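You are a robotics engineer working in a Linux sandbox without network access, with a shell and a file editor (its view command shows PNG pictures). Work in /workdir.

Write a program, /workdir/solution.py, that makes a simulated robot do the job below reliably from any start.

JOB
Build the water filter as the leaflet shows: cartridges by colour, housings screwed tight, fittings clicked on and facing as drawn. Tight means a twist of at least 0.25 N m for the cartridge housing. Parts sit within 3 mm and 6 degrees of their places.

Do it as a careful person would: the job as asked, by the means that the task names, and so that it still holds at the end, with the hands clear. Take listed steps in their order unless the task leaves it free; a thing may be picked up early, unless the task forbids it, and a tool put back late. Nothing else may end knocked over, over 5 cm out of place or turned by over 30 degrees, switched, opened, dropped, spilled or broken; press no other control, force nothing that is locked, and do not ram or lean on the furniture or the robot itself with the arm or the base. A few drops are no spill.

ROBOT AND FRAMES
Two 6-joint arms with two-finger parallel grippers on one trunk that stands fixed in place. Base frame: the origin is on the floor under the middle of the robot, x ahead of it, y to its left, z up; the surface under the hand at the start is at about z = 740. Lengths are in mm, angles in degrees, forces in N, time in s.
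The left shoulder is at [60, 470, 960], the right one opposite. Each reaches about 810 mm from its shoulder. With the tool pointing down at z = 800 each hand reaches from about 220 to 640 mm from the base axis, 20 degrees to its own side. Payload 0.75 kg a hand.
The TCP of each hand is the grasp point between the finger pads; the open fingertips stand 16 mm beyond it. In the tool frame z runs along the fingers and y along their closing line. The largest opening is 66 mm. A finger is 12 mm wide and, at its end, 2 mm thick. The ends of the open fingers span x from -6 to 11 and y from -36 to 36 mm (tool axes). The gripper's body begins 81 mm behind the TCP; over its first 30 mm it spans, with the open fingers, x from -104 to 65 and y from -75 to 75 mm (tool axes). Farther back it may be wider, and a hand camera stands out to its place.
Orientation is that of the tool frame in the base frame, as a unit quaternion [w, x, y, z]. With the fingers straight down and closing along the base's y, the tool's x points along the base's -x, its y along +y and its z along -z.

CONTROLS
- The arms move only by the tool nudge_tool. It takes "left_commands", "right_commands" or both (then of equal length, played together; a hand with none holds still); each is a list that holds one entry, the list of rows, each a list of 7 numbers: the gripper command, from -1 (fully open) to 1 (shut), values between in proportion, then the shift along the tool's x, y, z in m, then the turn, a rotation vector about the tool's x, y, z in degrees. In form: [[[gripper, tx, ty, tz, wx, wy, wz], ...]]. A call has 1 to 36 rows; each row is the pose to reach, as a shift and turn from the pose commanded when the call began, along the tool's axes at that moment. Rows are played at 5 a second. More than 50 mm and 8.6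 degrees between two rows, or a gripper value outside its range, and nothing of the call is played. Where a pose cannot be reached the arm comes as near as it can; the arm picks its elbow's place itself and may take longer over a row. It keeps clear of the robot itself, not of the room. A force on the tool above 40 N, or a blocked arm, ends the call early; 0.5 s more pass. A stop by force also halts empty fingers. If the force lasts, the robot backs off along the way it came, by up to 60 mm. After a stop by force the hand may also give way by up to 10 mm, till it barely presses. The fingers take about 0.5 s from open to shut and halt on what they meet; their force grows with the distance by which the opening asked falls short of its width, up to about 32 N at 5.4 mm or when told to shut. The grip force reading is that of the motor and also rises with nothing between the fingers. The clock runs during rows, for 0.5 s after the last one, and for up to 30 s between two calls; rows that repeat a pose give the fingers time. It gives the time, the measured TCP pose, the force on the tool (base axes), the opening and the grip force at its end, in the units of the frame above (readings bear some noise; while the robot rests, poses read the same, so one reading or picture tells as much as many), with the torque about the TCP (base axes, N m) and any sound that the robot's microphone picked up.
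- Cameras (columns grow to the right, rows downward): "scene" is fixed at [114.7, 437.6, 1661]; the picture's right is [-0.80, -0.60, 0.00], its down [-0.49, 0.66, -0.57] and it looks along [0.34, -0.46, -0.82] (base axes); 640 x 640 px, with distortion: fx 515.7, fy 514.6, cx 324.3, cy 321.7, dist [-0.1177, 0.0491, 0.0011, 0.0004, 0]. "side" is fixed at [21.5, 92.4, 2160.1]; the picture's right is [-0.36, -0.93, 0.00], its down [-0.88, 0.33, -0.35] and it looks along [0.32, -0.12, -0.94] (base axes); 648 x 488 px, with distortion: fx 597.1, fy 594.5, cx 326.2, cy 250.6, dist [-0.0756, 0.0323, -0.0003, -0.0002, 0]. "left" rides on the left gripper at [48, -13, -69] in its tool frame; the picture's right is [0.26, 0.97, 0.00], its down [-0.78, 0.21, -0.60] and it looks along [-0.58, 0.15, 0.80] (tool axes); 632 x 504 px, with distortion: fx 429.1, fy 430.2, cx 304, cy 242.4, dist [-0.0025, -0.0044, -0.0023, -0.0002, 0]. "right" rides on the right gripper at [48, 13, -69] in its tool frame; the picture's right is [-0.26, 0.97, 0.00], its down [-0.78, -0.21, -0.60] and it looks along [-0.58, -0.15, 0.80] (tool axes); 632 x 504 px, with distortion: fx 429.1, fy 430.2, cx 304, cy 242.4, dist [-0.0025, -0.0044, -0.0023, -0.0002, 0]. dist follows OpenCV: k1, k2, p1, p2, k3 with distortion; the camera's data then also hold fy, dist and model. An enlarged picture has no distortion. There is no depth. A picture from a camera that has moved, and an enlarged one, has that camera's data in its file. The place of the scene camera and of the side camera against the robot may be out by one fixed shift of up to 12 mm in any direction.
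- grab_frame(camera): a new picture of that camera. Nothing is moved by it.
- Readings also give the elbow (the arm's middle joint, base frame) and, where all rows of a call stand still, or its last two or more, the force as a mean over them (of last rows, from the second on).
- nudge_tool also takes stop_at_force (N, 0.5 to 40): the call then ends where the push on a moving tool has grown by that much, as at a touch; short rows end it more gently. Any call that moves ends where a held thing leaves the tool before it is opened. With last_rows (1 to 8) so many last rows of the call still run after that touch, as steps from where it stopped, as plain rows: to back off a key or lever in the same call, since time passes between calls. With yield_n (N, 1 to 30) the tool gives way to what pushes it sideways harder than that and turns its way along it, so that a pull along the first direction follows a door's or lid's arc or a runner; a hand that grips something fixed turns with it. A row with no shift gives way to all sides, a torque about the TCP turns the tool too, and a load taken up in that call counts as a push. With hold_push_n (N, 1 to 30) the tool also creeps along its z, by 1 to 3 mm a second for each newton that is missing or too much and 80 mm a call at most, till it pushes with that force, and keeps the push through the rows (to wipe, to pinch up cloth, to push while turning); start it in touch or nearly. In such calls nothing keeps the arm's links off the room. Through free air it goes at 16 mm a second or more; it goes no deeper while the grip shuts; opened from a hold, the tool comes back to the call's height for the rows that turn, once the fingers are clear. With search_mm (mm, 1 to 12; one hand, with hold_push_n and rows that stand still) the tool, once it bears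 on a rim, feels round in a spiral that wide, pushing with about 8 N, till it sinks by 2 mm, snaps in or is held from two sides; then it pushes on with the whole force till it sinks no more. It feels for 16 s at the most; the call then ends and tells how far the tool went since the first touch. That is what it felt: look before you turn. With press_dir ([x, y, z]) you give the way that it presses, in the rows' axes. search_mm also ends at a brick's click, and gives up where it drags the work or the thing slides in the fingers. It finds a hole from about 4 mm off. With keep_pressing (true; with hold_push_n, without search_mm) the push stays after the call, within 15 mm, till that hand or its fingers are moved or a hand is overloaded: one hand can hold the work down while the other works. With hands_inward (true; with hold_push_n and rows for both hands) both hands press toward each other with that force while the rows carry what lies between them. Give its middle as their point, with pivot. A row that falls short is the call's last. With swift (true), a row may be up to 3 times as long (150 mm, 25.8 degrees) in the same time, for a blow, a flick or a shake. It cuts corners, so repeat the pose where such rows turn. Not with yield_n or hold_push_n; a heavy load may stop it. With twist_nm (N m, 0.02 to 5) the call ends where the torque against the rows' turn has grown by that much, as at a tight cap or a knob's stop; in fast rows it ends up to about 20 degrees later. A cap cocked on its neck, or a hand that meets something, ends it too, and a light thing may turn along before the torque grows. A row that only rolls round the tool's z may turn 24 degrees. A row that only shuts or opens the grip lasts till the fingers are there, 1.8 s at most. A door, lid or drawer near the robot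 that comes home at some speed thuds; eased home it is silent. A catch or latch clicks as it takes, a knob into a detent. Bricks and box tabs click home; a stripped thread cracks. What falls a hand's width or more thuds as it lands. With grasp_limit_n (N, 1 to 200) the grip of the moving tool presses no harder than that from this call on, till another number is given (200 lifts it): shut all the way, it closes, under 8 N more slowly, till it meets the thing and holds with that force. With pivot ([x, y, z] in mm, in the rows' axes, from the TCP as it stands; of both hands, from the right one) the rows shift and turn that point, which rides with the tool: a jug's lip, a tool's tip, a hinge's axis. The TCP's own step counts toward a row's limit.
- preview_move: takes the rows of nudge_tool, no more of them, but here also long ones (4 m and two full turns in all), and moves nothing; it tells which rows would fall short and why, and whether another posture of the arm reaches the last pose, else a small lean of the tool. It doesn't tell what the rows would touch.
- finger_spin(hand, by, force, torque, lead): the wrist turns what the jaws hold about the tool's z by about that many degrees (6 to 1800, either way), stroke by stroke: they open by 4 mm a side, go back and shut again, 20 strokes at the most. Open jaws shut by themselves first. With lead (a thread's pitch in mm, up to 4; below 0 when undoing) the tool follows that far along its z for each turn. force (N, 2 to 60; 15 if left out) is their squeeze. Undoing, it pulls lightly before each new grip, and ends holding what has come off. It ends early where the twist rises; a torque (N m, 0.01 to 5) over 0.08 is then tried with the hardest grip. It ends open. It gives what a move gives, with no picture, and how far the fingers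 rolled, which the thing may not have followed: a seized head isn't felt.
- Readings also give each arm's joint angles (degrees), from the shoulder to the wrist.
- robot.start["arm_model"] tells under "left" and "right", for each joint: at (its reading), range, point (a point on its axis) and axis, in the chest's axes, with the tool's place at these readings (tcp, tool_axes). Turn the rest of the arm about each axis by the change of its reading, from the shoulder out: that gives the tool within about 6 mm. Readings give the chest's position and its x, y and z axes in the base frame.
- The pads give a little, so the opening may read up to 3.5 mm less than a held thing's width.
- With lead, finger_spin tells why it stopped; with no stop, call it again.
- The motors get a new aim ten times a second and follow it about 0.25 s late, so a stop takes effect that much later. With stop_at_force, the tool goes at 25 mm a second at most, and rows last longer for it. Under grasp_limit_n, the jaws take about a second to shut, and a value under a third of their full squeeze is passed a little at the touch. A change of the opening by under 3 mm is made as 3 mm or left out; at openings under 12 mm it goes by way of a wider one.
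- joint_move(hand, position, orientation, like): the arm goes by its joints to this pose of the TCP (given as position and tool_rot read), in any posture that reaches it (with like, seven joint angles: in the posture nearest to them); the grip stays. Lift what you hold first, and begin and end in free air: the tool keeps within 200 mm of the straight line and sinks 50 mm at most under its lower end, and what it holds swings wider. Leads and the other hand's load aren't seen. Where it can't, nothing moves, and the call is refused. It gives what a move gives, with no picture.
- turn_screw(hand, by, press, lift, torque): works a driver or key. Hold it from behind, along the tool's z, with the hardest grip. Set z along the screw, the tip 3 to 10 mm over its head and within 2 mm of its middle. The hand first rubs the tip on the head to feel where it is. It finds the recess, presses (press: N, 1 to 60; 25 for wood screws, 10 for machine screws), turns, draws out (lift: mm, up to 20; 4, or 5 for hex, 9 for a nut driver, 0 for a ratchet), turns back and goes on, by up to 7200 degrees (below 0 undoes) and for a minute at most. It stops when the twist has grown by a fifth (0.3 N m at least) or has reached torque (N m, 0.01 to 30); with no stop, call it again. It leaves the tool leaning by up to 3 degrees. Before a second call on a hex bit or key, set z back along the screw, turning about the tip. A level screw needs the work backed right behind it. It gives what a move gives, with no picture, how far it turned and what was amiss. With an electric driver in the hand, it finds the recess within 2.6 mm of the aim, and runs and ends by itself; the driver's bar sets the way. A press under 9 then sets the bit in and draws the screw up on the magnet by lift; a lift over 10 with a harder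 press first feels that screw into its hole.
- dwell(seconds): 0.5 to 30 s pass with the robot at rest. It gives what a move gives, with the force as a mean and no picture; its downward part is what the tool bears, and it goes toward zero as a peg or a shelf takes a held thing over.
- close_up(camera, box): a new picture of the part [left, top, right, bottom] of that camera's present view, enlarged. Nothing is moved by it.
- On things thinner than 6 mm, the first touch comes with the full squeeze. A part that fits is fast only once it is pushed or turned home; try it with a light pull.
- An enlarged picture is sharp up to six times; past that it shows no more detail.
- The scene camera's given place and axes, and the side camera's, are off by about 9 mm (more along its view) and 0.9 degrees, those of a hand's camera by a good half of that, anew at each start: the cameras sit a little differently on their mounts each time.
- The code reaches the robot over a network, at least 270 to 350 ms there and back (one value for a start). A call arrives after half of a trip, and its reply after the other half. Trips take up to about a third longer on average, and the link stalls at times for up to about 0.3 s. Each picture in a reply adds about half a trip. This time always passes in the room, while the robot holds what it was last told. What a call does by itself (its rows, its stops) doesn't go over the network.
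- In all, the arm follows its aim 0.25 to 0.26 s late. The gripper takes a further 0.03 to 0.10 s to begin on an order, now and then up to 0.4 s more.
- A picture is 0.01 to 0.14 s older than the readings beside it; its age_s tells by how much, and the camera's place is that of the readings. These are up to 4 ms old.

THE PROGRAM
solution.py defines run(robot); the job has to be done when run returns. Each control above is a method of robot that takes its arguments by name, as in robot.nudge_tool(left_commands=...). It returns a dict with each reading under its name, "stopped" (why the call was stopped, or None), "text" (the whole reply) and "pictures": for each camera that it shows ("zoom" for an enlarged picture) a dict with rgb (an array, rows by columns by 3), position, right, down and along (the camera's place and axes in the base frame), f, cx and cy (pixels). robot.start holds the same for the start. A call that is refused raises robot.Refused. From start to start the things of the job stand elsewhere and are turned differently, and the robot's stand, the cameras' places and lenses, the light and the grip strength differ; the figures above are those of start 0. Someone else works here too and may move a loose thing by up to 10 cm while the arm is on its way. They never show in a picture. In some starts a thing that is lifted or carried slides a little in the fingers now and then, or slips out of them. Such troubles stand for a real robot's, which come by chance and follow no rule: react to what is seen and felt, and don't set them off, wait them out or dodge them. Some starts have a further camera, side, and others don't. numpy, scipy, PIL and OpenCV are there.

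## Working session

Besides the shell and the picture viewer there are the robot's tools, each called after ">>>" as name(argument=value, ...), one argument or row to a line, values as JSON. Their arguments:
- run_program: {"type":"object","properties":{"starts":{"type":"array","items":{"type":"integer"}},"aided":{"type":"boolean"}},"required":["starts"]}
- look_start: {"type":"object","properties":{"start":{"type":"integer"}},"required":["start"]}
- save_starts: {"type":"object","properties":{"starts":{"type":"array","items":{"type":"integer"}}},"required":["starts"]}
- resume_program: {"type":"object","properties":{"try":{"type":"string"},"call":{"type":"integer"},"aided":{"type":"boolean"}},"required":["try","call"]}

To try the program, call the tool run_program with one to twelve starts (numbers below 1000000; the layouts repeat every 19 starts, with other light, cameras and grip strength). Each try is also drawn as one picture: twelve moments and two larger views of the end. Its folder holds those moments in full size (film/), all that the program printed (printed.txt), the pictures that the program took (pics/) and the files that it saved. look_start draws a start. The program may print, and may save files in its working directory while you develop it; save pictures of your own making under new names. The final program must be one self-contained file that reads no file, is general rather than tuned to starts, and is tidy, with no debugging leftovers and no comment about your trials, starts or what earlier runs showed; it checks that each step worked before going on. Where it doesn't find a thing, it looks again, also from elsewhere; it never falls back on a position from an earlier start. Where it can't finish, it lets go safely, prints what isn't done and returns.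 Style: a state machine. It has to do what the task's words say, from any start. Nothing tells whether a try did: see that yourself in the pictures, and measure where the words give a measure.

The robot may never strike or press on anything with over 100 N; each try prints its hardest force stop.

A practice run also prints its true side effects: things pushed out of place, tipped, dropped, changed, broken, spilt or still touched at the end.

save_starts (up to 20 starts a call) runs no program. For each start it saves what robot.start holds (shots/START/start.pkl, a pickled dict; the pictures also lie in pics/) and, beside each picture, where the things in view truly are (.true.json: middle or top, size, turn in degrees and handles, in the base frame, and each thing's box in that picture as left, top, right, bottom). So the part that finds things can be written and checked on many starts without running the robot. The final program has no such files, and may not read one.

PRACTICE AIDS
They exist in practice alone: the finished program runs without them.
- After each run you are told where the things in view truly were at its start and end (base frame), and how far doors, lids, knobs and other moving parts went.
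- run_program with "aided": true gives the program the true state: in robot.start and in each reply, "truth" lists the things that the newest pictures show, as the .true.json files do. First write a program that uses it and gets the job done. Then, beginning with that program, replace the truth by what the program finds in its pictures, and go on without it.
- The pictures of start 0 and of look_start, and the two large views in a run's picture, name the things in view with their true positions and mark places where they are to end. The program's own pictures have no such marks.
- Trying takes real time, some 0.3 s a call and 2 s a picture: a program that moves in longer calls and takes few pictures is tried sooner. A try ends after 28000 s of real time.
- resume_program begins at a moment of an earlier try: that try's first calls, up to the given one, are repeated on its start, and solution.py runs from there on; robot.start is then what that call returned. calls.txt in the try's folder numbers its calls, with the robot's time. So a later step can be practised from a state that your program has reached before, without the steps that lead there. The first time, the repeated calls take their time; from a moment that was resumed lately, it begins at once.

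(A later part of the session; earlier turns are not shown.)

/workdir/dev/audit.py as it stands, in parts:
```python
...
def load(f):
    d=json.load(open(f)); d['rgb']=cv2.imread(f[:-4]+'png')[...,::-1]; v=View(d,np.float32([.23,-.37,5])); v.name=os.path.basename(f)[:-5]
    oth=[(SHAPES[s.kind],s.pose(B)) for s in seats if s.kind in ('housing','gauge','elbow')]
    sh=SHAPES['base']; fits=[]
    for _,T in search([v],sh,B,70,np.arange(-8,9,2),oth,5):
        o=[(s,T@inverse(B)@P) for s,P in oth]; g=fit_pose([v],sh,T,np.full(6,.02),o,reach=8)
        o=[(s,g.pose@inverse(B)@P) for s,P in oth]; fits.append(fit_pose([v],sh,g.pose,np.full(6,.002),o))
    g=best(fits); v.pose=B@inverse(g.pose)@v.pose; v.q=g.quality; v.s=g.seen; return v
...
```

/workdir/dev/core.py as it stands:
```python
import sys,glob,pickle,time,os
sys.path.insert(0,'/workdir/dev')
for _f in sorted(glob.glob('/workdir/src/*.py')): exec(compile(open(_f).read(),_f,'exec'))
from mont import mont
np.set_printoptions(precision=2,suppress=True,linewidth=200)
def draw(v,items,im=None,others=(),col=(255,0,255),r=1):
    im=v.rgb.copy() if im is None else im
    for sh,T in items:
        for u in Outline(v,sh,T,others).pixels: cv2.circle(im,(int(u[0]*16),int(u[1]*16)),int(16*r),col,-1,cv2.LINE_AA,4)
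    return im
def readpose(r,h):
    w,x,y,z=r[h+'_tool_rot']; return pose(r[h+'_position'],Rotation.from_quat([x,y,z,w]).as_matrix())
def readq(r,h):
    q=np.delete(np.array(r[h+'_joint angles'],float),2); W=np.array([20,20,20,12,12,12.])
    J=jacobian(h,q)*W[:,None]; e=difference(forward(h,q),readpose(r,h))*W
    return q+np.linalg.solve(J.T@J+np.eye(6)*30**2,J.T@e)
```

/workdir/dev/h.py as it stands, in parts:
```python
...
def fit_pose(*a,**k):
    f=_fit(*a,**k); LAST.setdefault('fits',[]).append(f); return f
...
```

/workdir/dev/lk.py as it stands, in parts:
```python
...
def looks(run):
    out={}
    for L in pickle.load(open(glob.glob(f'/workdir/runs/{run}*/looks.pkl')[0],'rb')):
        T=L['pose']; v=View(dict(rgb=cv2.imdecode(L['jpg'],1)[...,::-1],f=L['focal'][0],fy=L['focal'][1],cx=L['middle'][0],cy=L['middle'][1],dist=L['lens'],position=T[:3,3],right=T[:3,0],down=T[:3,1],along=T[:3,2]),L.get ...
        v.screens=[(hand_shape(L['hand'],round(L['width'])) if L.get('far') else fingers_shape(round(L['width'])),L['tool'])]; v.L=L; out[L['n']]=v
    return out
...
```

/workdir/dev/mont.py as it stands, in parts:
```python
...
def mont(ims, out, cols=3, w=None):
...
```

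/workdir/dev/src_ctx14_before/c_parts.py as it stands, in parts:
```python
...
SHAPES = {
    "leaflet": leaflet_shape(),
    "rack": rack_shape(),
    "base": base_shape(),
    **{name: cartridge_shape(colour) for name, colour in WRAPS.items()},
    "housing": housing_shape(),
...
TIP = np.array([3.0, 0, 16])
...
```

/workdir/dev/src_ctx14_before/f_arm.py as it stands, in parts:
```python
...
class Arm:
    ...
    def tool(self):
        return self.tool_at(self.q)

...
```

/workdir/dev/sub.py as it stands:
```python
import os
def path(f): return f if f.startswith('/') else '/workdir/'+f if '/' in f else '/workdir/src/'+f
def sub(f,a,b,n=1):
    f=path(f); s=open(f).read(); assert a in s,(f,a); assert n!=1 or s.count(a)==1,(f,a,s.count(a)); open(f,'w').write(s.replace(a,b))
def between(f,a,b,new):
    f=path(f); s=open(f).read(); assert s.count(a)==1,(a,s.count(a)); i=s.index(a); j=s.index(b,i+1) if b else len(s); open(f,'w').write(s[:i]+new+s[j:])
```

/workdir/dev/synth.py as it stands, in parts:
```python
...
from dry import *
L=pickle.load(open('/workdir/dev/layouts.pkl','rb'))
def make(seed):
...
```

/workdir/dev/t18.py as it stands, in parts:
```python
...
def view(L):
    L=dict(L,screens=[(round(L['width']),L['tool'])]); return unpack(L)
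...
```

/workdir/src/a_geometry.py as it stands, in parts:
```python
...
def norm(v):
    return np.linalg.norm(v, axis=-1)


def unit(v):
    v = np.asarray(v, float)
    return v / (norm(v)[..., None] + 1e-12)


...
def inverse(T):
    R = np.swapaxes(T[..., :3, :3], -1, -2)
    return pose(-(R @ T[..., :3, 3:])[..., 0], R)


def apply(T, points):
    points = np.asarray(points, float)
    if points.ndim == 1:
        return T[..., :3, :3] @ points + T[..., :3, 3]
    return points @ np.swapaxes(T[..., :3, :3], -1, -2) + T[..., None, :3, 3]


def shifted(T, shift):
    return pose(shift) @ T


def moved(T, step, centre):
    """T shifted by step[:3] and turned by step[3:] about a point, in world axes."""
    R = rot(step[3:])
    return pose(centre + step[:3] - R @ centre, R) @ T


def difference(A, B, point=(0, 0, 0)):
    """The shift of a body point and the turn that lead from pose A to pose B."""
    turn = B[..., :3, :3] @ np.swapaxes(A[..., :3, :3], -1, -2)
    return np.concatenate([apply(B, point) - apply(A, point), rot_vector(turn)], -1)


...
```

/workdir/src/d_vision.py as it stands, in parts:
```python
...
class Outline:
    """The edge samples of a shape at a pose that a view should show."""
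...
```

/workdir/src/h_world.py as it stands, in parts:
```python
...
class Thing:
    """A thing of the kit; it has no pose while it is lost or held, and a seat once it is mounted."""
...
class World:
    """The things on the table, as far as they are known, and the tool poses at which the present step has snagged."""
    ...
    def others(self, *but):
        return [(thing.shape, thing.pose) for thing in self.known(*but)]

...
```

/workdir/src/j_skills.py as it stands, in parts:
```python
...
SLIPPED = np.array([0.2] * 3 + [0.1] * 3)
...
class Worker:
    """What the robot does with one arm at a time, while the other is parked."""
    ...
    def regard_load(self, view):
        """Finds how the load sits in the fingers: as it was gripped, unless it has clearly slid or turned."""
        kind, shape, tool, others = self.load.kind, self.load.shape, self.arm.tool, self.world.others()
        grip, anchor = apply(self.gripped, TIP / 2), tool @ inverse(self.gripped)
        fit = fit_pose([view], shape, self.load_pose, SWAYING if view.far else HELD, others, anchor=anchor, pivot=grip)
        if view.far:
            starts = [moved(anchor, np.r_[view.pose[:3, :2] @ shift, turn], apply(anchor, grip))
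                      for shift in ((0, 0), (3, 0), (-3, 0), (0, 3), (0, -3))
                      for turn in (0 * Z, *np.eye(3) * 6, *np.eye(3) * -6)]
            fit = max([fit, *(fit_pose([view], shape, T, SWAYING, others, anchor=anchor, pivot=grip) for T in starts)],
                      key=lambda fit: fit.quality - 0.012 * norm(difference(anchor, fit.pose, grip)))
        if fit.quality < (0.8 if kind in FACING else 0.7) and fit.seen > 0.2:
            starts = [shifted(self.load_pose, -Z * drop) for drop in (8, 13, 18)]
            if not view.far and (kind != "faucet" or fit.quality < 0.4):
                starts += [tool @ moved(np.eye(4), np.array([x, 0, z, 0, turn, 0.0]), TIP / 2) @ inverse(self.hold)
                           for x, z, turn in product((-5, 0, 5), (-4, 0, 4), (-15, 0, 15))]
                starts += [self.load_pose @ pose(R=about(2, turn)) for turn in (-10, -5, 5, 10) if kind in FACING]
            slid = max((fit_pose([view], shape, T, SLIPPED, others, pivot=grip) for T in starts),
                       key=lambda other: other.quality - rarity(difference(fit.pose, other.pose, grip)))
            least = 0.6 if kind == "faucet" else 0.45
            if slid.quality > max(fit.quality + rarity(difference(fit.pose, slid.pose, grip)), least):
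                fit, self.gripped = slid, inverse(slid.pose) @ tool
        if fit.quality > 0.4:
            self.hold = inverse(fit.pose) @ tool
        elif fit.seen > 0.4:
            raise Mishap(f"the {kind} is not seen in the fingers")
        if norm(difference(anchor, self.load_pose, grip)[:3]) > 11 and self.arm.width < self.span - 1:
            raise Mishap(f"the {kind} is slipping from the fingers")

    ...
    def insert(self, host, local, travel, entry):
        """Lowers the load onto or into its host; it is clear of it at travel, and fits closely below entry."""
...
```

```bash
cd /workdir; cat dev/lk.py; cat dev/dry.py; cat src/h_world.py
```

```text
from core import *
def looks(run):
    out={}
    for L in pickle.load(open(glob.glob(f'/workdir/runs/{run}*/looks.pkl')[0],'rb')):
        T=L['pose']; v=View(dict(rgb=cv2.imdecode(L['jpg'],1)[...,::-1],f=L['focal'][0],fy=L['focal'][1],cx=L['middle'][0],cy=L['middle'][1],dist=L['lens'],position=T[:3,3],right=T[:3,0],down=T[:3,1],along=T[:3,2]),L.get('wood'))
        v.screens=[(hand_shape(L['hand'],round(L['width'])) if L.get('far') else fingers_shape(round(L['width'])),L['tool'])]; v.L=L; out[L['n']]=v
    return out
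def ckpt(run,n):
    d=pickle.load(open(glob.glob(f'/workdir/runs/{run}*/c{n:04d}.pkl')[0],'rb')); arms={}
    for a in d['arms']:
        arm=arms[a['hand']]=Arm.__new__(Arm); arm.__dict__=dict(a)
    W=World(); W.inland=d['inland']; seats=leaflet(d['base0'])
    for t,(P,tr,k) in zip(W.things,d['things']):
        t.pose,t.travel=P,tr
        if k is not None: t.seat=min((s for s in seats if s.kind==k[0]),key=lambda s:norm(s.local[:3,3]-k[1][:3,3])); t.seat.thing=t
    return arms,W,seats
def touching(run,c,n):
    arms,W,_=ckpt(run,c)
    for h,k,t,a0,aims,q0,q,ok,F,M in pickle.load(open(glob.glob(f'/workdir/runs/{run}*/fr.pkl')[0],'rb')):
        if k==n:
            T=arms[h].tool_at(q); P=np.vstack([s.surface(4.) for s in hand_shape(h,60).solids]); Q=apply(T,P); print('tcp',T[:3,3],'z',T[:3,2],'x',T[:3,0])
            print('table',(Q[:,2].min()-TABLE).round(1),P[Q[:,2].argmin()])
            for th in W.known():
                d=th.shape.distance(apply(inverse(th.pose),Q))
                if d.min()<25: print(th.kind,d.min().round(1),'tool pt',P[d.argmin()].round(),'world',Q[d.argmin()].round())
            return T,W
def finds(run,n=None):
    f=sorted(glob.glob(f'/workdir/runs/{run}*/find*.pkl'))[0] if n is None else glob.glob(f'/workdir/runs/{run}*/find{n:04d}.pkl')[0]
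    d=pickle.load(open(f,'rb')); views=[]
    for L in d['views']:
        L.setdefault('wood',wood_tint(cv2.imread(f"{os.path.dirname(f)}/pics/000_{L['hand']}.png")[...,::-1]))
        T=L['pose']; v=View(dict(rgb=cv2.imdecode(L['jpg'],1)[...,::-1],f=L['focal'][0],fy=L['focal'][1],cx=L['middle'][0],cy=L['middle'][1],dist=L['lens'],position=T[:3,3],right=T[:3,0],down=T[:3,1],along=T[:3,2]),L.get('wood'))
        v.screens=[(fingers_shape(w),P) for w,P in L['screens']]; views.append(v)
    W=World(); W.inland=d['inland']
    for t,(k,P) in zip(W.things,d['things']): t.pose=P
    return views,W,d['args']
def unpack(L):
    T=L['pose']; v=View(dict(rgb=cv2.imdecode(L['jpg'],1)[...,::-1],f=L['focal'][0],fy=L['focal'][1],cx=L['middle'][0],cy=L['middle'][1],dist=L['lens'],position=T[:3,3],right=T[:3,0],down=T[:3,1],along=T[:3,2]),L.get('wood'))
    v.screens=[(fingers_shape(w),P) for w,P in L['screens']]; return v
"""dry.py [-v] RUN.. : plans the whole job offline from a survey checkpoint"""
from lk import *
from types import SimpleNamespace as NS
def job_from(run,edit=None):
    c=sorted(int(f[-8:-4]) for f in glob.glob(f'/workdir/runs/{run}*/c0*.pkl'))[0]
    arms,W,seats=ckpt(run,c)
    if edit: edit(W); seats=leaflet(W.base.pose)
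    w=Worker.__new__(Worker); w.rig=NS(clicked=False,arms=arms); w.world=W; w.arms=list(arms.values()); w.arm=w.arms[0]; w.load=None
    old=Worker; globals_=Job.__init__.__globals__; globals_['Worker']=lambda r:w
    job=Job(None); globals_['Worker']=old; job.seats=seats; return job
def dry(job,verbose=False):
    W,w=job.world,job.worker; out=[]; n=0
    if W.missing(): return 'MISSING '+str([t.kind for t in W.missing()])
    while job.waiting:
        try: st=job.choose()
        except Mishap as m: return f'DEAD {m} '+' '.join(out)+str([t.centre.round() for t in W.of(job.seat.kind) if not t.seat and t.pose is not None])
        if st.__name__!='pick': return f'END {st.__name__} '+' '.join(out)
        t,th=job.transfer,job.thing; n+=1
        cost=Places([t.poses],t.places.travel).costs(t.arm,t.hold[None],np.array([t.opening]),Terrain(W,th,t.places.host))[0,:,0]
        T=t.poses[cost.argmin()]; seat=t.places is job.goal; l0=angle((t.source@t.hold)[:3,2],-Z); l1=angle((T@t.hold)[:3,2],-Z)
        if verbose: print(f"{th.kind:9s}{t.arm.hand:6s}",th.centre.round(),f'tilt {angle(th.pose[:3,2],Z):.0f} at {apply(t.hold,TIP*.7)[2]:.0f} lean {l0:.0f} w {t.width} ->','SEAT' if seat else 'STAND' if t.places.host else 'table',T[:3,3].round(),f'tilt {angle(T[:3,2],Z):.0f} lean {l1:.0f} cost {t.cost:.1f}')
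        if not seat or t.cost>4.5: out.append(f"{th.kind[:4]}{'' if seat else '>'}{t.cost:.0f}")
        th.pose,th.travel=T,t.places.travel
        if seat:
            th.pose=job.seat.pose(W.base.pose)
            if th.kind=='housing':
                try: a,s=w.best_stroke(th); out+=[f'stroke{len(s)}']*(len(s)<13)
                except Mishap as m: return f'DEAD {m}'
            if th.kind=='seal': th.pose=th.pose
            job.accept()
    return f'ok {n} '+' '.join(out)
if __name__=='__main__':
    v='-v' in sys.argv
    for run in [a for a in sys.argv[1:] if a!='-v']:
        t0=time.time(); print(run,int(run.split('start')[1])%19,dry(job_from(run),v),f'({time.time()-t0:.0f}s)',flush=True)


# ---------------------------------------------------------------- what is where

KIT = ["base", "leaflet", "rack", "seal", "housing", "plug", "cap", "gauge", "strainer", "resin", "carbon",
       "sediment", "elbow", "faucet", "stand", "collar"]
FIXTURES = {"base", "leaflet", "rack", "stand"}
FLOORS = {"seal": (0, 24), "faucet": (0, 7)}
STANDING = np.array([0.01, 0.01, 2, 8, 8, 0.01])
PINNED = np.array([0.5, 0.5, 0.3, 0.15, 0.15, 0.01])
LYING = np.array([0.01, 0.01, 0.1, 0.03, 0.03, 0.01])


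def judge(views, kind, T, others, reach=0.0, turns=(0,)):
    """Fits a resting thing in the views that show it best; its quality is the mean of their own fits.
    One view does not tell the height and the tilt of the faucet's thin tube."""
    shape = SHAPES[kind]
    stiffness = STANDING if (len(views) == 1 if kind == "faucet" else abs(T[2, 2]) > 0.99) else LYING
    centre = apply(T, shape.centre)
    views = [view for view in views if view.inside(view.pixels(centre), -shape.size * view.scale(centre) / 2)]
    outlines = [Outline(view, shape, T, others) for view in views]
    worth = [len(o) ** 2 / o.whole * np.sqrt(o.view.scale(centre)) for o in outlines]
    views = [views[i] for i in np.argsort(worth)[::-1][:4] if worth[i] > 0.3 * max(worth)]
    if views and reach:
        T = search(views, shape, T, reach, (0,) if kind in ROUND and abs(T[2, 2]) > 0.99 else turns, others, 1)[0][1]
    fit = fit_pose(views, shape, T, stiffness, others, reach=6, rounds=5)
    if fit.quality > 0.15:
        fit = fit_pose(views, shape, fit.pose, stiffness, others, anchor=T, rounds=4)
        fits = [fit_pose([view], shape, fit.pose, np.full(6, 0.3), others, reach=3, rounds=3) for view in views]
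        fit.seen = sum(own.seen for own in fits)
        fit.quality = sum(own.quality * own.seen for own in fits) / (fit.seen + 0.1)
    return fit


def credit(kind, fit):
    """The quality of a fit, but less for a round thing that would not come to rest like that by itself."""
    tilts = angle(np.array([fit.pose, *RESTS[kind]])[:, :3, 2], Z)
    return fit.quality - 0.01 * min(*abs(tilts[1:] - tilts[0]), 15) * (kind in ROUND)


def tipped(views, kind, T, others, tilt, floor, rolls=()):
    """The best fit of a thing that is tipped or rolled from a pose, because one side of it rests on something."""
    shape = SHAPES[kind]
    poses = [moved(T, np.r_[0, 0, 0, axis * tilt], apply(T, shape.centre)) for axis in round_z(*range(0, 360, 60))]
    poses += [T @ pose(R=about(2, roll)) for roll in rolls]
    return best(judge(views, kind, shape.lowered(P, floor), others, tilt / 2) for P in poses)


def rocked(views, kind, fit, others):
    """A poor fit of a lying thing tried again with the thing tipped a little."""
    if fit.pose[2, 2] > 0.9 or not 0.35 < fit.quality < 0.75:
        return fit
    other = tipped(views, kind, fit.pose, others, 9, TABLE)
    return other if credit(kind, other) > credit(kind, fit) + 0.03 else fit


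def resting_near(views, kind, point, others):
    """The best fit of a thing that rests in any way near a point of a level top."""
    return best(judge(views, kind, shifted(rest, point), others, 25, range(0, 360, 10)) for rest in RESTS[kind])


def colouring(views, shape, T, others):
    """How well a shape at a pose has its colours."""
    marks = np.concatenate([view.shows(shape, T, others) for view in views])
    return marks.sum() / (len(marks) + 1)


def facing(views, shape, place, others):
    """The fit of a thing that stands on a pin, where it may have turned any way and may lean a little."""
    poses = place @ pose(R=about(2, np.arange(0, 360, 5))) @ np.array([np.eye(4), LEANING])[:, None]
    scores = np.array([[search(views, shape, T, 2.5, (0,), others, 1)[0][0] for T in row] for row in poses])
    peaks = scores * (scores >= np.roll(scores, 1, 1)) * (scores >= np.roll(scores, -1, 1))
    fits = []
    for T in poses.reshape(-1, 4, 4)[np.argsort(-peaks, None)[:6]]:
        T = fit_pose(views, shape, T, PINNED, others, reach=6, pivot=Z * 7).pose
        own = [fit_pose([view], shape, T, PINNED, others, reach=3, rounds=5, pivot=Z * 7) for view in views]
        sure = np.array([fit.quality ** 2 / (np.linalg.inv(fit.information + np.diag(PINNED))[5, 5] + 0.3) for fit in own])
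        turn = sure @ [difference(T, fit.pose)[5] for fit in own] / (sure.sum() + 1e-6)
        seen = sum(fit.seen for fit in own)
        fits.append(Fit(turned(T, turn), sum(fit.quality * fit.seen for fit in own) / (seen + 0.1), seen))
    return max(fits, key=lambda fit: (fit.quality - 0.35) * fit.seen / len(views)
               + 0.3 * colouring(views, shape, fit.pose, others))


class Thing:
    """A thing of the kit; it has no pose while it is lost or held, and a seat once it is mounted."""

    def __init__(self, kind):
        self.kind, self.shape = kind, SHAPES[kind]
        self.pose = self.seat = None
        self.travel = 0.0

    @property
    def centre(self):
        return apply(self.pose, self.shape.centre)


class World:
    """The things on the table, as far as they are known, and the tool poses at which the present step has snagged."""

    def __init__(self):
        self.things = [Thing(kind) for kind in KIT for _ in range(COUNTS.get(kind, 1))]
        self.base = self.things[0]
        self.inland, self.snags = None, []

    @property
    def surveyed(self):
        return self.inland is not None

    def of(self, kind):
        return [thing for thing in self.things if thing.kind == kind]

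    def known(self, *but):
        return [thing for thing in self.things if thing.pose is not None and thing not in but]

    def loose(self, *but):
        return [thing for thing in self.known(*but) if not thing.seat and thing.kind not in FIXTURES]

    def missing(self):
        return {thing for thing in self.things if thing.pose is None}

    def others(self, *but):
        return [(thing.shape, thing.pose) for thing in self.known(*but)]

    def move_base(self, T):
        self.base.pose = levelled(T, TABLE)
        for thing in self.known():
            if thing.seat:
                thing.pose = thing.seat.pose(self.base.pose)

    def overlaps(self, shape, T):
        points = apply(T, shape.marks[::3, :3])
        return any((other.distance(apply(inverse(P), points)) < -1).mean() > 0.12 for other, P in self.others()
                   if norm(apply(P, other.centre) - apply(T, shape.centre)) < other.size + shape.size)

    def covers(self, thing):
        """The loose things that lie on a thing."""
        points = apply(thing.pose, thing.shape.cloud)
        return [other for other in self.loose(thing) if other.centre[2] > thing.centre[2] - 6
                and other.shape.hides(apply(inverse(other.pose), points),
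                                      apply(inverse(other.pose), thing.centre + Z * 1e5), 0).any()]

    def locate_base(self, views):
        """Follows the base if it has been pushed."""
        fit = judge(views, "base", self.base.pose, self.others(self.base), 12, range(-4, 5, 2))
        if fit.seen > 0.3:
            base = fit.pose if fit.quality > 0.5 else spot_base(views)
            if base is not None and norm(difference(self.base.pose, base) * [1, 1, 0, 0, 0, 3]) > 1.5:
                self.move_base(base)

    def locate_stand(self, views):
        """Follows the faucet's stand likewise; if it is not near its place, it is lost."""
        stand = self.of("stand")[0]
        if stand.pose is not None:
            fit = judge(views, "stand", stand.pose, self.others(stand), 15)
            if fit.seen > 0.7:
                stand.pose = levelled(fit.pose, TABLE) if fit.quality > 0.4 else None

    def review(self, views):
        """Brings all things up to date; one that is not in its place is lost."""
        self.locate_base(views)
        self.locate_stand(views)
        for thing in self.loose():
            fit = judge(views, thing.kind, thing.pose, self.others(thing))
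            if fit.seen > 0.7:
                thing.pose = fit.pose if fit.quality > 0.45 else None

    def find(self, views, anywhere=False, least=0.48):
        """Looks over the table for things that have no pose; with anywhere, also on the base and the rack."""
        overhead = Overhead(views)
        if not self.surveyed:
            self.inland = overhead.table(self.base.pose[:3, 3])
        explained = set(self.of("rack") + [self.base] * anywhere)
        for kind in KIT * 2:
            wanted = [thing for thing in self.of(kind) if thing.pose is None]
            if wanted:
                for thing in set(self.known()) - explained:
                    overhead.explain(thing.shape, thing.pose)
                    explained.add(thing)
                for fit in self.sightings(overhead, kind, len(wanted), anywhere):
                    if wanted and fit.quality > least and not self.overlaps(SHAPES[kind], fit.pose):
                        thing = wanted.pop()
                        thing.pose = rocked(views, kind, fit, self.others()).pose
                        if kind == "faucet" and thing.pose[2, 2] > 0.9:
                            thing.travel = STAND_PIN

    def sightings(self, overhead, kind, count, anywhere):
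        """Fits of a kind of thing at its likeliest places, best first."""
        free = PLACES[..., 0] > self.base.pose[0, 3] + 100 if kind == "leaflet" else self.inland > 20
        floors = [(TABLE + height, free) for height in FLOORS.get(kind, (0,))]
        for host, height in ((self.base, DECK), (self.of("rack")[0], 16)):
            if anywhere and kind not in FIXTURES and host.pose is not None:
                level = np.dstack([PLACES, np.full(free.shape, TABLE + 8)])
                floors.append((TABLE + height, host.shape.distance(apply(inverse(host.pose), level)) < 0))
        rests = [1, 2] if kind == "faucet" else range(len(RESTS[kind]))
        reach, more = 18 if kind in ("faucet", "stand") else 5, 9 if kind == "faucet" else 5
        guesses = [guess for rest in rests for floor, where in floors
                   for guess in overhead.candidates(kind, rest, more + count, where, floor)]
        guesses = [(score, T) for score, T in guesses if score > 0.15 and not self.overlaps(SHAPES[kind], T)]
        guesses.sort(key=lambda guess: -guess[0])
        stand = self.of("stand")[0].pose
        if kind == "faucet" and stand is not None:
            guesses[1:1] = [(0.5, stand @ ON_STAND @ pose(R=about(2, turn)) @ LEANING) for turn in range(0, 360, 20)]
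        fits = [(score, judge(overhead.views, kind, T, self.others(), reach, range(-15, 16, 5)))
                for score, T in guesses[:5 * more] if score > 0.4 * guesses[0][0]]
        for tilt, rolls in ((22, () if kind in ROUND else (-80, 80)), (48, ())):
            if anywhere and kind not in FIXTURES and sum(fit.quality > 0.7 for _, fit in fits) < count:
                raised = [(*guess, floor) for rest in rests for floor, where in floors
                          for guess in overhead.candidates(kind, rest, 1 + count, where, floor + SHAPES[kind].size / 3)]
                leaning = [(score, tipped(overhead.views, kind, T, self.others(), tilt, floor, rolls))
                           for score, T, floor in sorted(raised, key=lambda guess: -guess[0])[:3 + count] if score > 0.15]
                fits += [(score, fit) for score, fit in leaning if fit.quality > 0.62 and fit.seen > 1]
        fits.sort(key=lambda pair: -credit(kind, pair[1]) - 0.3 * pair[0] - 0.08 * (pair[1].pose[2, 2] > 0.99))
        return [fit for _, fit in fits]


class Terrain:
    """Height maps of the things and the robot's deck, widened by four margins; beside the table may be walls."""

    def __init__(self, world, *but, more=()):
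        height = np.full(np.multiply(PLACES.shape[:2], 2), 0 if world.surveyed else 130, np.float32)
        for shape, T in [*world.others(*but), *more]:
            points = apply(T, shape.cloud)
            rows, columns = cells(np.array([points.min(0) - 2, points.max(0) + 4]), 2)
            patch = height[slice(*rows), slice(*columns)]
            if patch.size:
                places = (np.moveaxis(np.indices(patch.shape), 0, -1) + [rows[0], columns[0]]) * CELL / 2 + CORNER
                places = np.c_[places.reshape(-1, 2), np.full(patch.size, TABLE)]
                into = inverse(T)
                top = shape.crossing(apply(into, places), apply(into, places.mean(0) + Z * 1e5), 0) * 1e5
                np.maximum(patch, top.reshape(patch.shape), out=patch, casting="unsafe")
        along = world.inland[60:120].any(0) if world.surveyed else abs(PLACES[0, :, 1]) < 640
        beside = cv2.dilate(np.uint8(along)[None], np.ones((1, 19)))[0] == 0
        beside[[0, -1]] = True
        height[np.repeat(PLACES[:, 0, 0] < 188, 2)] = 110
        height[:, np.repeat(beside, 2)] = 900
        self.maps = TABLE + np.array([cv2.dilate(height, cv2.getStructuringElement(cv2.MORPH_ELLIPSE, (size, size)))
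                                      for size in (3, 5, 11, 21)])
        self.room = cv2.distanceTransform(np.uint8(height == 0), cv2.DIST_L2, 5) * CELL / 2
        self.snags = world.snags

    def gap(self, points, margin):
        """How far points are above the map of a margin."""
        return points[..., 2] - self.maps[(margin, *cells(points, 2))]
```

```bash
cd /workdir; cat > dev/t60.py <<'EOF'
"""t60.py KIND RUN.. : replays regard_load on the saved views; prints the slides that it believes"""
from lk import *
from types import SimpleNamespace as NS
def replay(v):
    L=v.L; v.far=L.get('far',False); w=Worker.__new__(Worker); W=World()
    for t,(k,P) in zip(W.things,L['things']): t.pose=P
    w.world=W; w.load=Thing(L['load'][0]); w.arm=NS(tool=L['tool'],width=L['width']); w.span=L['width']
    w.hold=w.gripped=inverse(L['load'][1])@L['tool']
    try: w.regard_load(v); msg=''
    except Mishap as m: msg=str(m)
    q=fit_pose([v],w.load.shape,w.load_pose,np.full(6,50.),W.others(),rounds=3)
    return difference(L['load'][1],w.load_pose),q,msg,w
if __name__=='__main__':
    kind=sys.argv[1]
    for run in sys.argv[2:]:
        for n,v in looks(run).items():
            if v.L['load'] and kind in ('all',v.L['load'][0]):
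                d,q,msg,w=replay(v)
                if norm(d[:3])>6 or msg or os.environ.get('ALL'): print(run,n,v.L['load'][0],'far' if v.far else 'hand',d.round(1),f'q{q.quality:.2f} s{q.seen:.2f}',msg,flush=True)
EOF
cd dev; time ALL=1 python3 t60.py faucet 057_start108; cd ..; python3 - <<'EOF'
import sys; sys.path.insert(0,'/workdir/dev')
from sub import sub
sub('/workdir/src/j_skills.py','for drop in (8, 13, 18)]','for drop in (8, 13, 18, 23, 28)]')
EOF
cd dev; time ALL=1 python3 t60.py faucet 057_start108
```

```text
057_start108 921 faucet far [-0.  -0.2 -1.4 -0.7 -3.3  1.3] q0.67 s0.54 
057_start108 923 faucet far [-1.1 -0.1 -0.9 -1.2  1.3 -0.2] q0.71 s0.94 
057_start108 925 faucet far [ 0.6  3.5 -1.7  2.5 -0.7 -0.7] q0.78 s0.97 
057_start108 952 faucet far [ 0.  0.  0. -0.  0.  0.] q0.00 s0.00 
057_start108 953 faucet hand [-0.1 -0.3  0.2  0.2  0.1  0. ] q0.62 s0.47 
057_start108 955 faucet far [ 0.8  2.  -0.5  1.5 -1.8  0. ] q0.42 s0.68 
057_start108 962 faucet far [ 0.  0.  0.  0. -0.  0.] q0.22 s0.86 the faucet is not seen in the fingers
057_start108 966 faucet far [-0.8 -2.8  0.5 -3.6 -0.6  1.9] q0.41 s0.88 
057_start108 970 faucet far [ 0.2 -1.2 -0.8 -1.9  0.8  1.2] q0.39 s0.87 
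057_start108 977 faucet far [ 1.3 -0.8  0.  -0.6 -0.1  0. ] q0.39 s0.43 
057_start108 980 faucet far [-3.1  0.6  0.1  0.8  3.5 -0.3] q0.49 s0.45 
057_start108 985 faucet far [-3.1  4.8 -2.2  2.8  1.2 -0.8] q0.71 s0.44 
057_start108 1096 faucet far [-1.2  2.3 -3.  -0.4 -0.5  0.7] q0.77 s0.75 
057_start108 1099 faucet far [-2.5 -0.9  0.6 -0.9 -0.5 -3. ] q0.78 s0.92 
057_start108 1101 faucet far [ 0.2  0.2 -0.3 -0.2 -0.2  0.1] q0.74 s0.93 
057_start108 1126 faucet far [ 1.1  1.4 -0.   1.9 -0.9 -0.6] q0.74 s0.68 
057_start108 1128 faucet far [ 0.5  0.5  0.   0.6 -0.4  1.2] q0.73 s0.68 
057_start108 921 faucet far [-0.  -0.2 -1.4 -0.7 -3.3  1.3] q0.67 s0.54 
057_start108 923 faucet far [-1.1 -0.1 -0.9 -1.2  1.3 -0.2] q0.71 s0.94 
057_start108 925 faucet far [ 0.6  3.5 -1.7  2.5 -0.7 -0.7] q0.78 s0.97 
057_start108 952 faucet far [ 0.  0.  0. -0.  0.  0.] q0.00 s0.00 
057_start108 953 faucet hand [-0.1 -0.3  0.2  0.2  0.1  0. ] q0.62 s0.47 
057_start108 955 faucet far [ 0.8  2.  -0.5  1.5 -1.8  0. ] q0.42 s0.68 
057_start108 962 faucet far [ 0.  0.  0.  0. -0.  0.] q0.22 s0.86 the faucet is not seen in the fingers
057_start108 966 faucet far [-0.8 -2.8  0.5 -3.6 -0.6  1.9] q0.41 s0.88 
057_start108 970 faucet far [ 0.2 -1.2 -0.8 -1.9  0.8  1.2] q0.39 s0.87 
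057_start108 977 faucet far [ 1.3 -0.8  0.  -0.6 -0.1  0. ] q0.39 s0.43 
057_start108 980 faucet far [-3.1  0.6  0.1  0.8  3.5 -0.3] q0.49 s0.45 
057_start108 985 faucet far [-3.1  4.8 -2.2  2.8  1.2 -0.8] q0.71 s0.44 
057_start108 1096 faucet far [-1.2  2.3 -3.  -0.4 -0.5  0.7] q0.77 s0.75 
057_start108 1099 faucet far [-2.5 -0.9  0.6 -0.9 -0.5 -3. ] q0.78 s0.92 
057_start108 1101 faucet far [ 0.2  0.2 -0.3 -0.2 -0.2  0.1] q0.74 s0.93 
057_start108 1126 faucet far [ 1.1  1.4 -0.   1.9 -0.9 -0.6] q0.74 s0.68 
057_start108 1128 faucet far [ 0.5  0.5  0.   0.6 -0.4  1.2] q0.73 s0.68 
real	0m20.022s
user	0m19.617s
sys	0m0.187s

real	0m22.340s
user	0m22.086s
sys	0m0.091s
```

```bash
cd /workdir/dev; sed -n 1,179p ../src/e_search.py | head -70; cat > t61.py <<'EOF'
from t60 import *
V=looks('057_start108'); ims=[]
for n in (955,962,966,970,977):
    v=V[n]; v.far=True; L=v.L; P=L['load'][1]; sh=SHAPES['faucet']; oth=[(SHAPES[k],T) for k,T in L['things'] if T is not None]
    grip=apply(inverse(P)@L['tool'],TIP/2); res=[]
    for d in range(0,44,4):
        for a in range(-24,25,8):
            T=moved(P,np.r_[0,0,0,L['tool'][:3,1]*a],apply(P,grip)); T=shifted(T,-d*T[:3,2])
            f=fit_pose([v],sh,T,SLIPPED,oth,pivot=grip); res.append((f.quality,d,a,f))
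    res.sort(key=lambda r:-r[0]); f=res[0][3]
    print(n,[(round(q,2),d,a) for q,d,a,_ in res[:5]],difference(P,f.pose,grip).round(1),'in part frame',(P[:3,:3].T@difference(P,f.pose,grip).reshape(2,3).T).T.round(1).ravel(),'tool y',L['tool'][:3,1].round(2),'ray',unit(P[:3,3]-v.eye).round(2))
    im=v.rgb.copy()
    for u in Outline(v,sh,f.pose,oth).pixels: cv2.circle(im,(int(u[0]*16),int(u[1]*16)),16,(255,0,255),-1,cv2.LINE_AA,4)
    ims.append(im)
mont(ims,'/workdir/v/a.png',3)
EOF
python3 t61.py
```

```text
class Evidence:
    """Maps of a shrunk view of where it has edges of each direction."""

    def __init__(self, view, zoom):
        self.view, self.zoom = view, zoom
        image = cv2.resize(view.rgb.astype(np.float32), None, fx=self.zoom, fy=self.zoom, interpolation=cv2.INTER_AREA)
        image = cv2.GaussianBlur(image, (0, 0), 0.6)
        self.height, self.width = image.shape[:2]
        gx, gy = (cv2.Sobel(image, cv2.CV_32F, *order) / 4 for order in ((1, 0), (0, 1)))
        xx, xy, yy = dot(gx, gx), dot(gx, gy), dot(gy, gy)
        strength = np.minimum(np.sqrt(xx + yy) * 160 / (image.mean(2) + 40) / 30, 1)
        direction = np.arctan2(2 * xy, xx - yy)
        disc = cv2.getStructuringElement(cv2.MORPH_ELLIPSE, (5, 5))
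        maps = [strength * np.maximum(np.cos(direction - k * np.pi / 6), 0) ** 3 for k in range(12)]
        self.edges = np.stack([cv2.dilate(np.uint8(m * 255), disc) for m in maps])

    def scores(self, shape, T, shifts, others=()):
        """How well the shape fits at pose T after each of the level shifts."""
        outline = Outline(self.view, shape, T, others)
        if len(outline) < 12:
            return np.zeros(len(shifts))
        pick = np.unique(np.linspace(0, len(outline) - 1, 90).astype(int))
        pixels, normals = outline.pixels[pick], outline.normals[pick]
        rates = np.stack([self.view.pixels(outline.points[pick] + e) - pixels for e in (X, Y)])
        at = ((pixels + np.tensordot(shifts, rates, 1) + 0.5) * self.zoom).astype(int)
        column, row = np.clip(at[..., 0], 0, self.width - 1), np.clip(at[..., 1], 0, self.height - 1)
        direction = np.round(heading(normals) / 15).astype(int) % 12
        return self.edges[direction, row, column].mean(1) / 255 * np.sqrt(len(outline) / outline.whole)


evidence = lru_cache(12)(Evidence)


def grid(reach, spacing):
    steps = np.arange(-round(reach / spacing), round(reach / spacing) + 1) * spacing
    return np.stack(np.meshgrid(steps, steps), -1).reshape(-1, 2).astype(float)


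def turned(T, degrees, point=(0, 0, 0)):
    """Pose T turned about the vertical through a point of its body."""
    return moved(T, np.r_[0, 0, 0, 0, 0, degrees], apply(T, point))


def search(views, shape, T, reach, turns=(0,), others=(), count=3):
    """The likeliest poses of a shape, shifted level and turned from T, best first."""
    scales = [view.scale(apply(T, shape.centre)) for view in views]
    maps = [evidence(view, 0.7 ** max(0, round(np.log(1.1 / scale) / np.log(0.7)))) for view, scale in zip(views, scales)]
    shifts = grid(reach, 2.5)
    poses = [turned(T, degrees, shape.centre) for degrees in turns]
    scores = np.array([sum(m.scores(shape, P, shifts, others) for m in maps) for P in poses])
    found = []
    for _ in range(count):
        turn, shift = np.unravel_index(scores.argmax(), scores.shape)
        found.append((scores[turn, shift], shifted(poses[turn], np.r_[shifts[shift], 0])))
        scores[:, norm(shifts - shifts[shift]) < 8] = -1
    return found


CELL = 4.0
CORNER = np.array([160.0, -840.0])
PLACES = np.moveaxis(np.indices((190, 420)), 0, -1) * CELL + CORNER


def cells(points, split=1):
    """Indices into maps over the table, whose cells may be split."""
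    return tuple(np.clip(((points[..., i] - CORNER[i]) * (split / CELL) + 0.5).astype(int), 0, PLACES.shape[i] * split - 1)
                 for i in (0, 1))

955 [(np.float64(0.57), 24, 0), (np.float64(0.56), 28, 0), (np.float64(0.52), 32, 0), (np.float64(0.49), 16, -8), (np.float64(0.49), 36, 0)] [  0.5   2.2 -25.9   2.4   0.8   0.5] in part frame [ -2.    0.7 -25.9  -0.4   2.5   0.5] tool y [ 0.42 -0.91 -0.01] ray [-0.19 -0.65 -0.74]
962 [(np.float64(0.75), 32, -16), (np.float64(0.69), 32, -8), (np.float64(0.58), 40, -16), (np.float64(0.58), 24, 0), (np.float64(0.56), 24, -24)] [ -3.6  -7.5 -31.5 -10.8   4.8   4.2] in part frame [  0.7  -8.2 -31.5 -11.7  -1.5   4.3] tool y [ 0.96 -0.3   0.02] ray [-0.26 -0.73 -0.63]
966 [(np.float64(0.62), 28, -16), (np.float64(0.57), 16, -24), (np.float64(0.57), 36, -16), (np.float64(0.55), 24, 0), (np.float64(0.55), 36, -8)] [ -2.5  -6.5 -27.8 -13.8   3.2   4.9] in part frame [  0.9  -7.  -27.8 -13.5  -4.2   5. ] tool y [ 0.96 -0.28  0.02] ray [-0.26 -0.73 -0.63]
970 [(np.float64(0.5), 20, -8), (np.float64(0.49), 4, -24), (np.float64(0.49), 24, -8), (np.float64(0.47), 12, -8), (np.float64(0.47), 12, -16)] [  2.   -2.3 -20.8  -7.1  -3.9   0.4] in part frame [  2.   -2.4 -20.8  -7.1  -3.9   0.4] tool y [0.97 0.24 0.02] ray [-0.26 -0.73 -0.64]
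977 [(np.float64(0.79), 8, -8), (np.float64(0.61), 0, -8), (np.float64(0.6), 4, -8), (np.float64(0.57), 12, -8), (np.float64(0.56), 8, -16)] [-2.8  0.9 -7.5  9.1  6.8 -0.3] in part frame [  1.7  -2.2  -7.6 -11.3  -1.2   0.1] tool y [-0.7  -0.71 -0.03] ray [-0.26 -0.72 -0.64]
```

View /workdir/v/a.png

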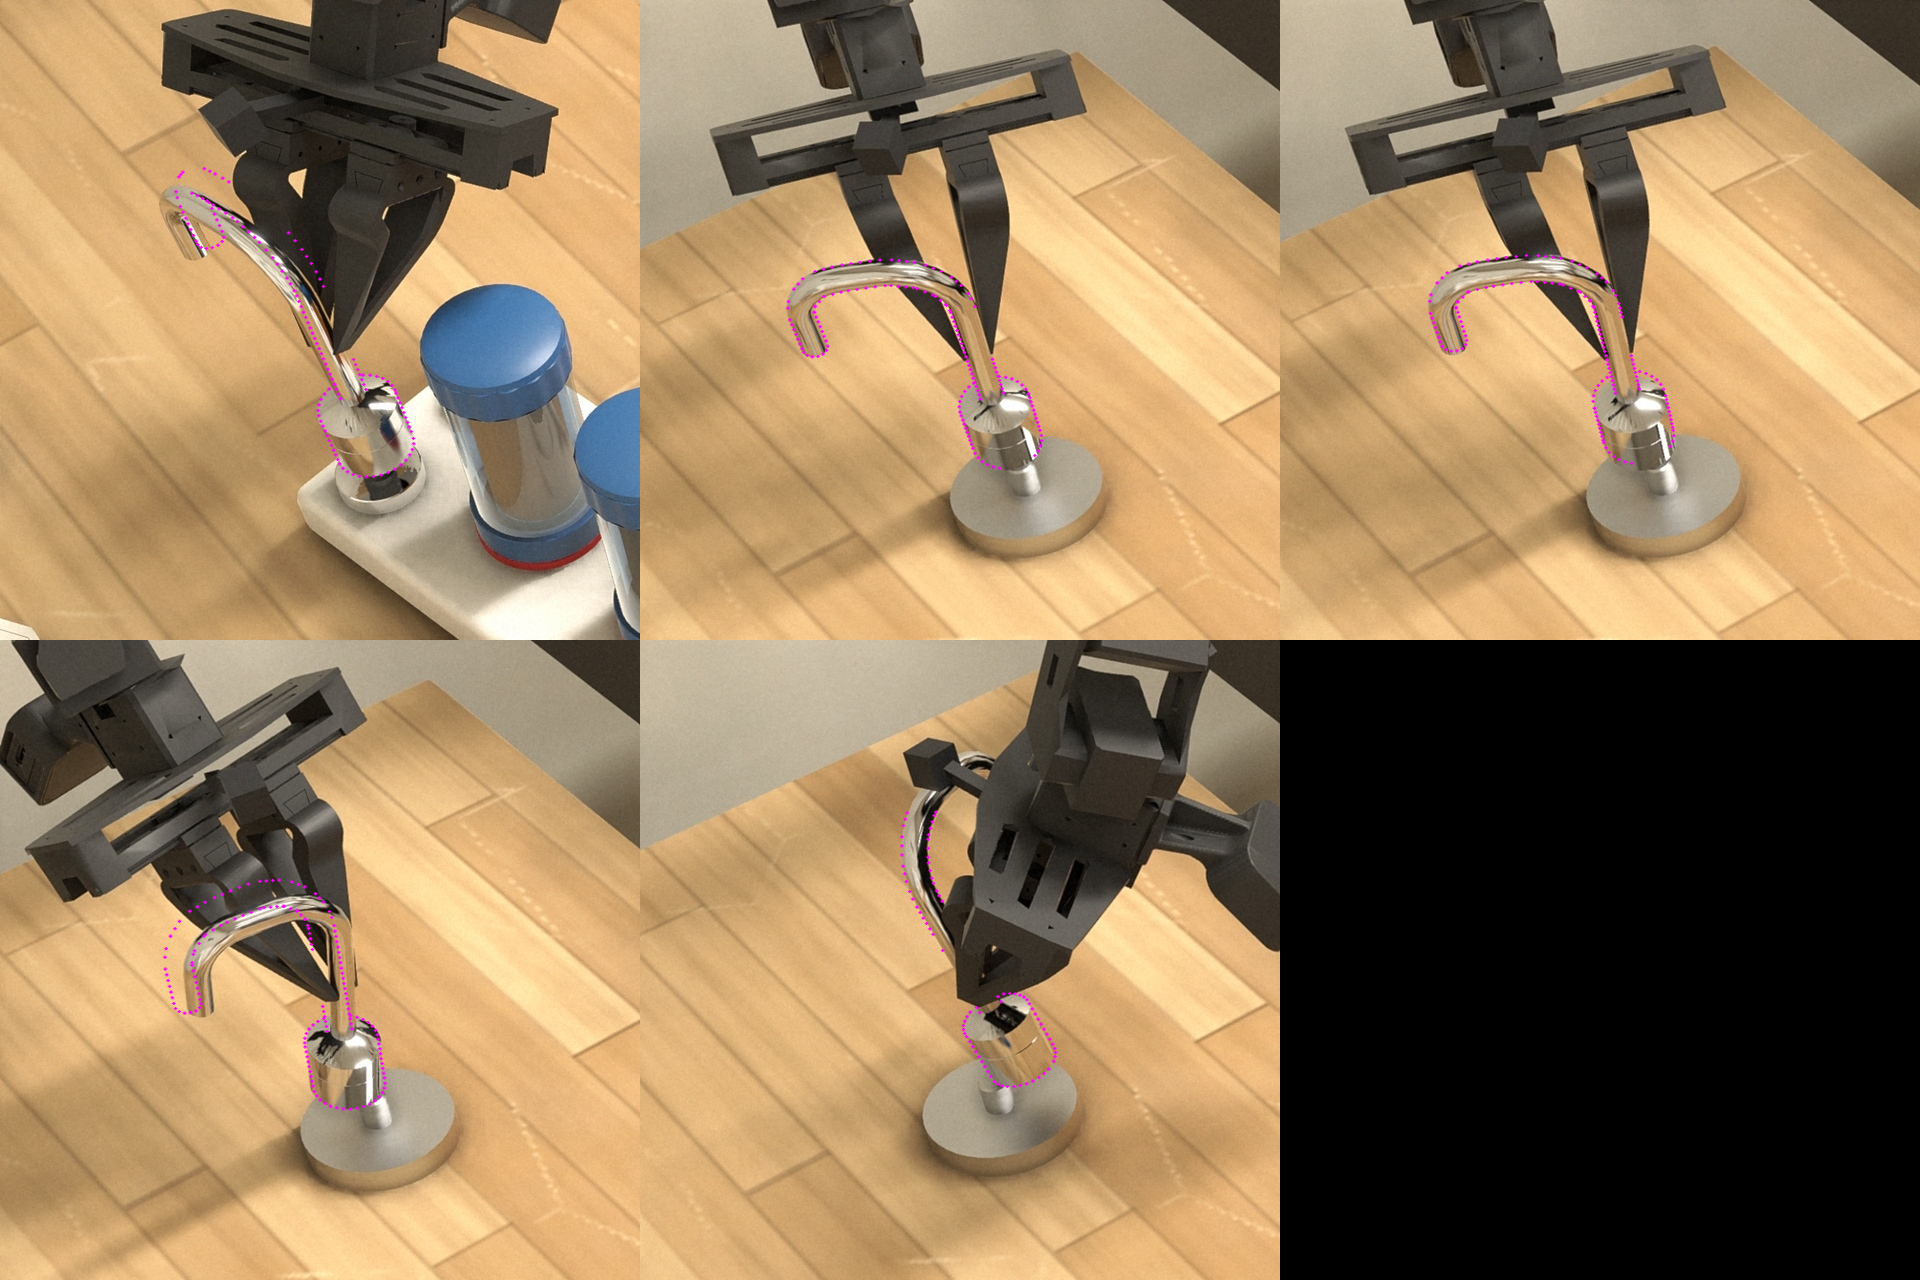

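```bash
cd /workdir; python3 - <<'EOF'
import sys; sys.path.insert(0,'/workdir/dev')
from sub import sub
sub('/workdir/src/j_skills.py','''for drop in (8, 13, 18, 23, 28)]
''','''for drop in (8, 13, 18)]
            if view.far and fit.quality < 0.52:
                starts += [moved(self.load_pose, np.r_[-Z * drop, tool[:3, 1] * tilt + Z * turn], apply(anchor, grip))
                           for drop, tilt, turn in product(range(0, 36, 5), (-12, -6, 0, 6, 12), (-8, 0, 8))]
''')
EOF
cd dev; time ALL=1 python3 t60.py faucet 057_start108 | sed -n 5,13p; cat par.sh; ls -d ../runs/*/looks.pkl | wc -l; ls ../runs/*/looks.pkl | cut -d/ -f3 | cut -c1-3 | uniq -c | tr '\n' ' '
```

```text
057_start108 953 faucet hand [-0.1 -0.3  0.2  0.2  0.1  0. ] q0.62 s0.47 
057_start108 955 faucet far [ -1.    1.9 -27.3  -0.2   3.8   6.4] q0.70 s0.94 
057_start108 962 faucet far [ -4.2  -8.  -24.8 -10.9   4.6   4.7] q0.77 s0.99 
057_start108 966 faucet far [ -1.7  -9.4 -24.4 -12.1   2.5   5.8] q0.71 s0.99 
057_start108 970 faucet far [  5.5  -9.9 -20.6 -14.1  -6.   -1. ] q0.77 s0.97 
057_start108 977 faucet far [ 1.3 -0.8  0.  -0.6 -0.1  0. ] q0.39 s0.43 
057_start108 980 faucet far [-5.7  6.6 -5.7  7.1  4.8 -8.3] q0.83 s0.49 
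057_start108 985 faucet far [-3.1  4.8 -2.2  2.8  1.2 -0.8] q0.71 s0.44 
057_start108 1096 faucet far [-1.2  2.3 -3.  -0.4 -0.5  0.7] q0.77 s0.75 
#!/bin/bash
# par.sh script.py a b c .. : splits the arguments over two processes
cd /workdir/dev; export OMP_NUM_THREADS=1 OPENBLAS_NUM_THREADS=1; s=$1; shift; n=$(( ($#+1)/2 ))
python3 $s ${@:1:$n} > /tmp/a 2>&1 & python3 $s ${@:$((n+1))} > /tmp/b 2>&1; wait; cat /tmp/a /tmp/b
103
      2 031       4 033       4 034       1 035       1 036       1 037       4 038       4 041       4 042       4 043       4 044      10 045       4 046       1 047       1 048       6 049       6 050       8 051       8 052       8 053      10 054       7 056       1 057 
real	0m44.772s
user	0m43.719s
sys	0m0.153s
```

```bash
cd /workdir/dev; cat > t62.py <<'EOF'
from t60 import *
for run in sys.argv[1:]:
    for n,v in looks(run).items():
        if v.L['load'] and v.L['load'][0]=='faucet' and v.L.get('far'):
            d,q,msg,w=replay(v)
            if norm(d[:3])>6 or msg or q.quality<0.52 and q.seen>0.2: print(run,n,d.round(1),f'q{q.quality:.2f} s{q.seen:.2f}',msg,flush=True)
EOF
time timeout 570 ./par.sh t62.py $(ls ../runs/05[2-6]*/looks.pkl | cut -d/ -f3)
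```

```text
052_start73 289 [ 0.1  0.7 -0.1  1.   1.3 -0.8] q0.50 s0.92 
052_start73 291 [-0.2  0.9 -7.8  1.4  0.1  0.3] q0.79 s0.94 
052_start80 1048 [ 2.2 -0.4  0.8  0.1 -1.1 -1.7] q0.48 s0.31 
054_start90 891 [-0.9 -8.1  1.7 -4.9  0.7 -0. ] q0.75 s0.57 
056_start109 1017 [-1.3 -0.4  0.9  0.4  0.7  1.1] q0.48 s0.94 
056_start109 1034 [-0.9 -1.3  3.5 -1.1 -1.2  0.8] q0.44 s0.70 
056_start114 1030 [ 1.1  0.7 -1.6 -1.3  1.1  0.1] q0.48 s0.49 
real	3m20.012s
user	6m12.224s
sys	0m1.120s
```

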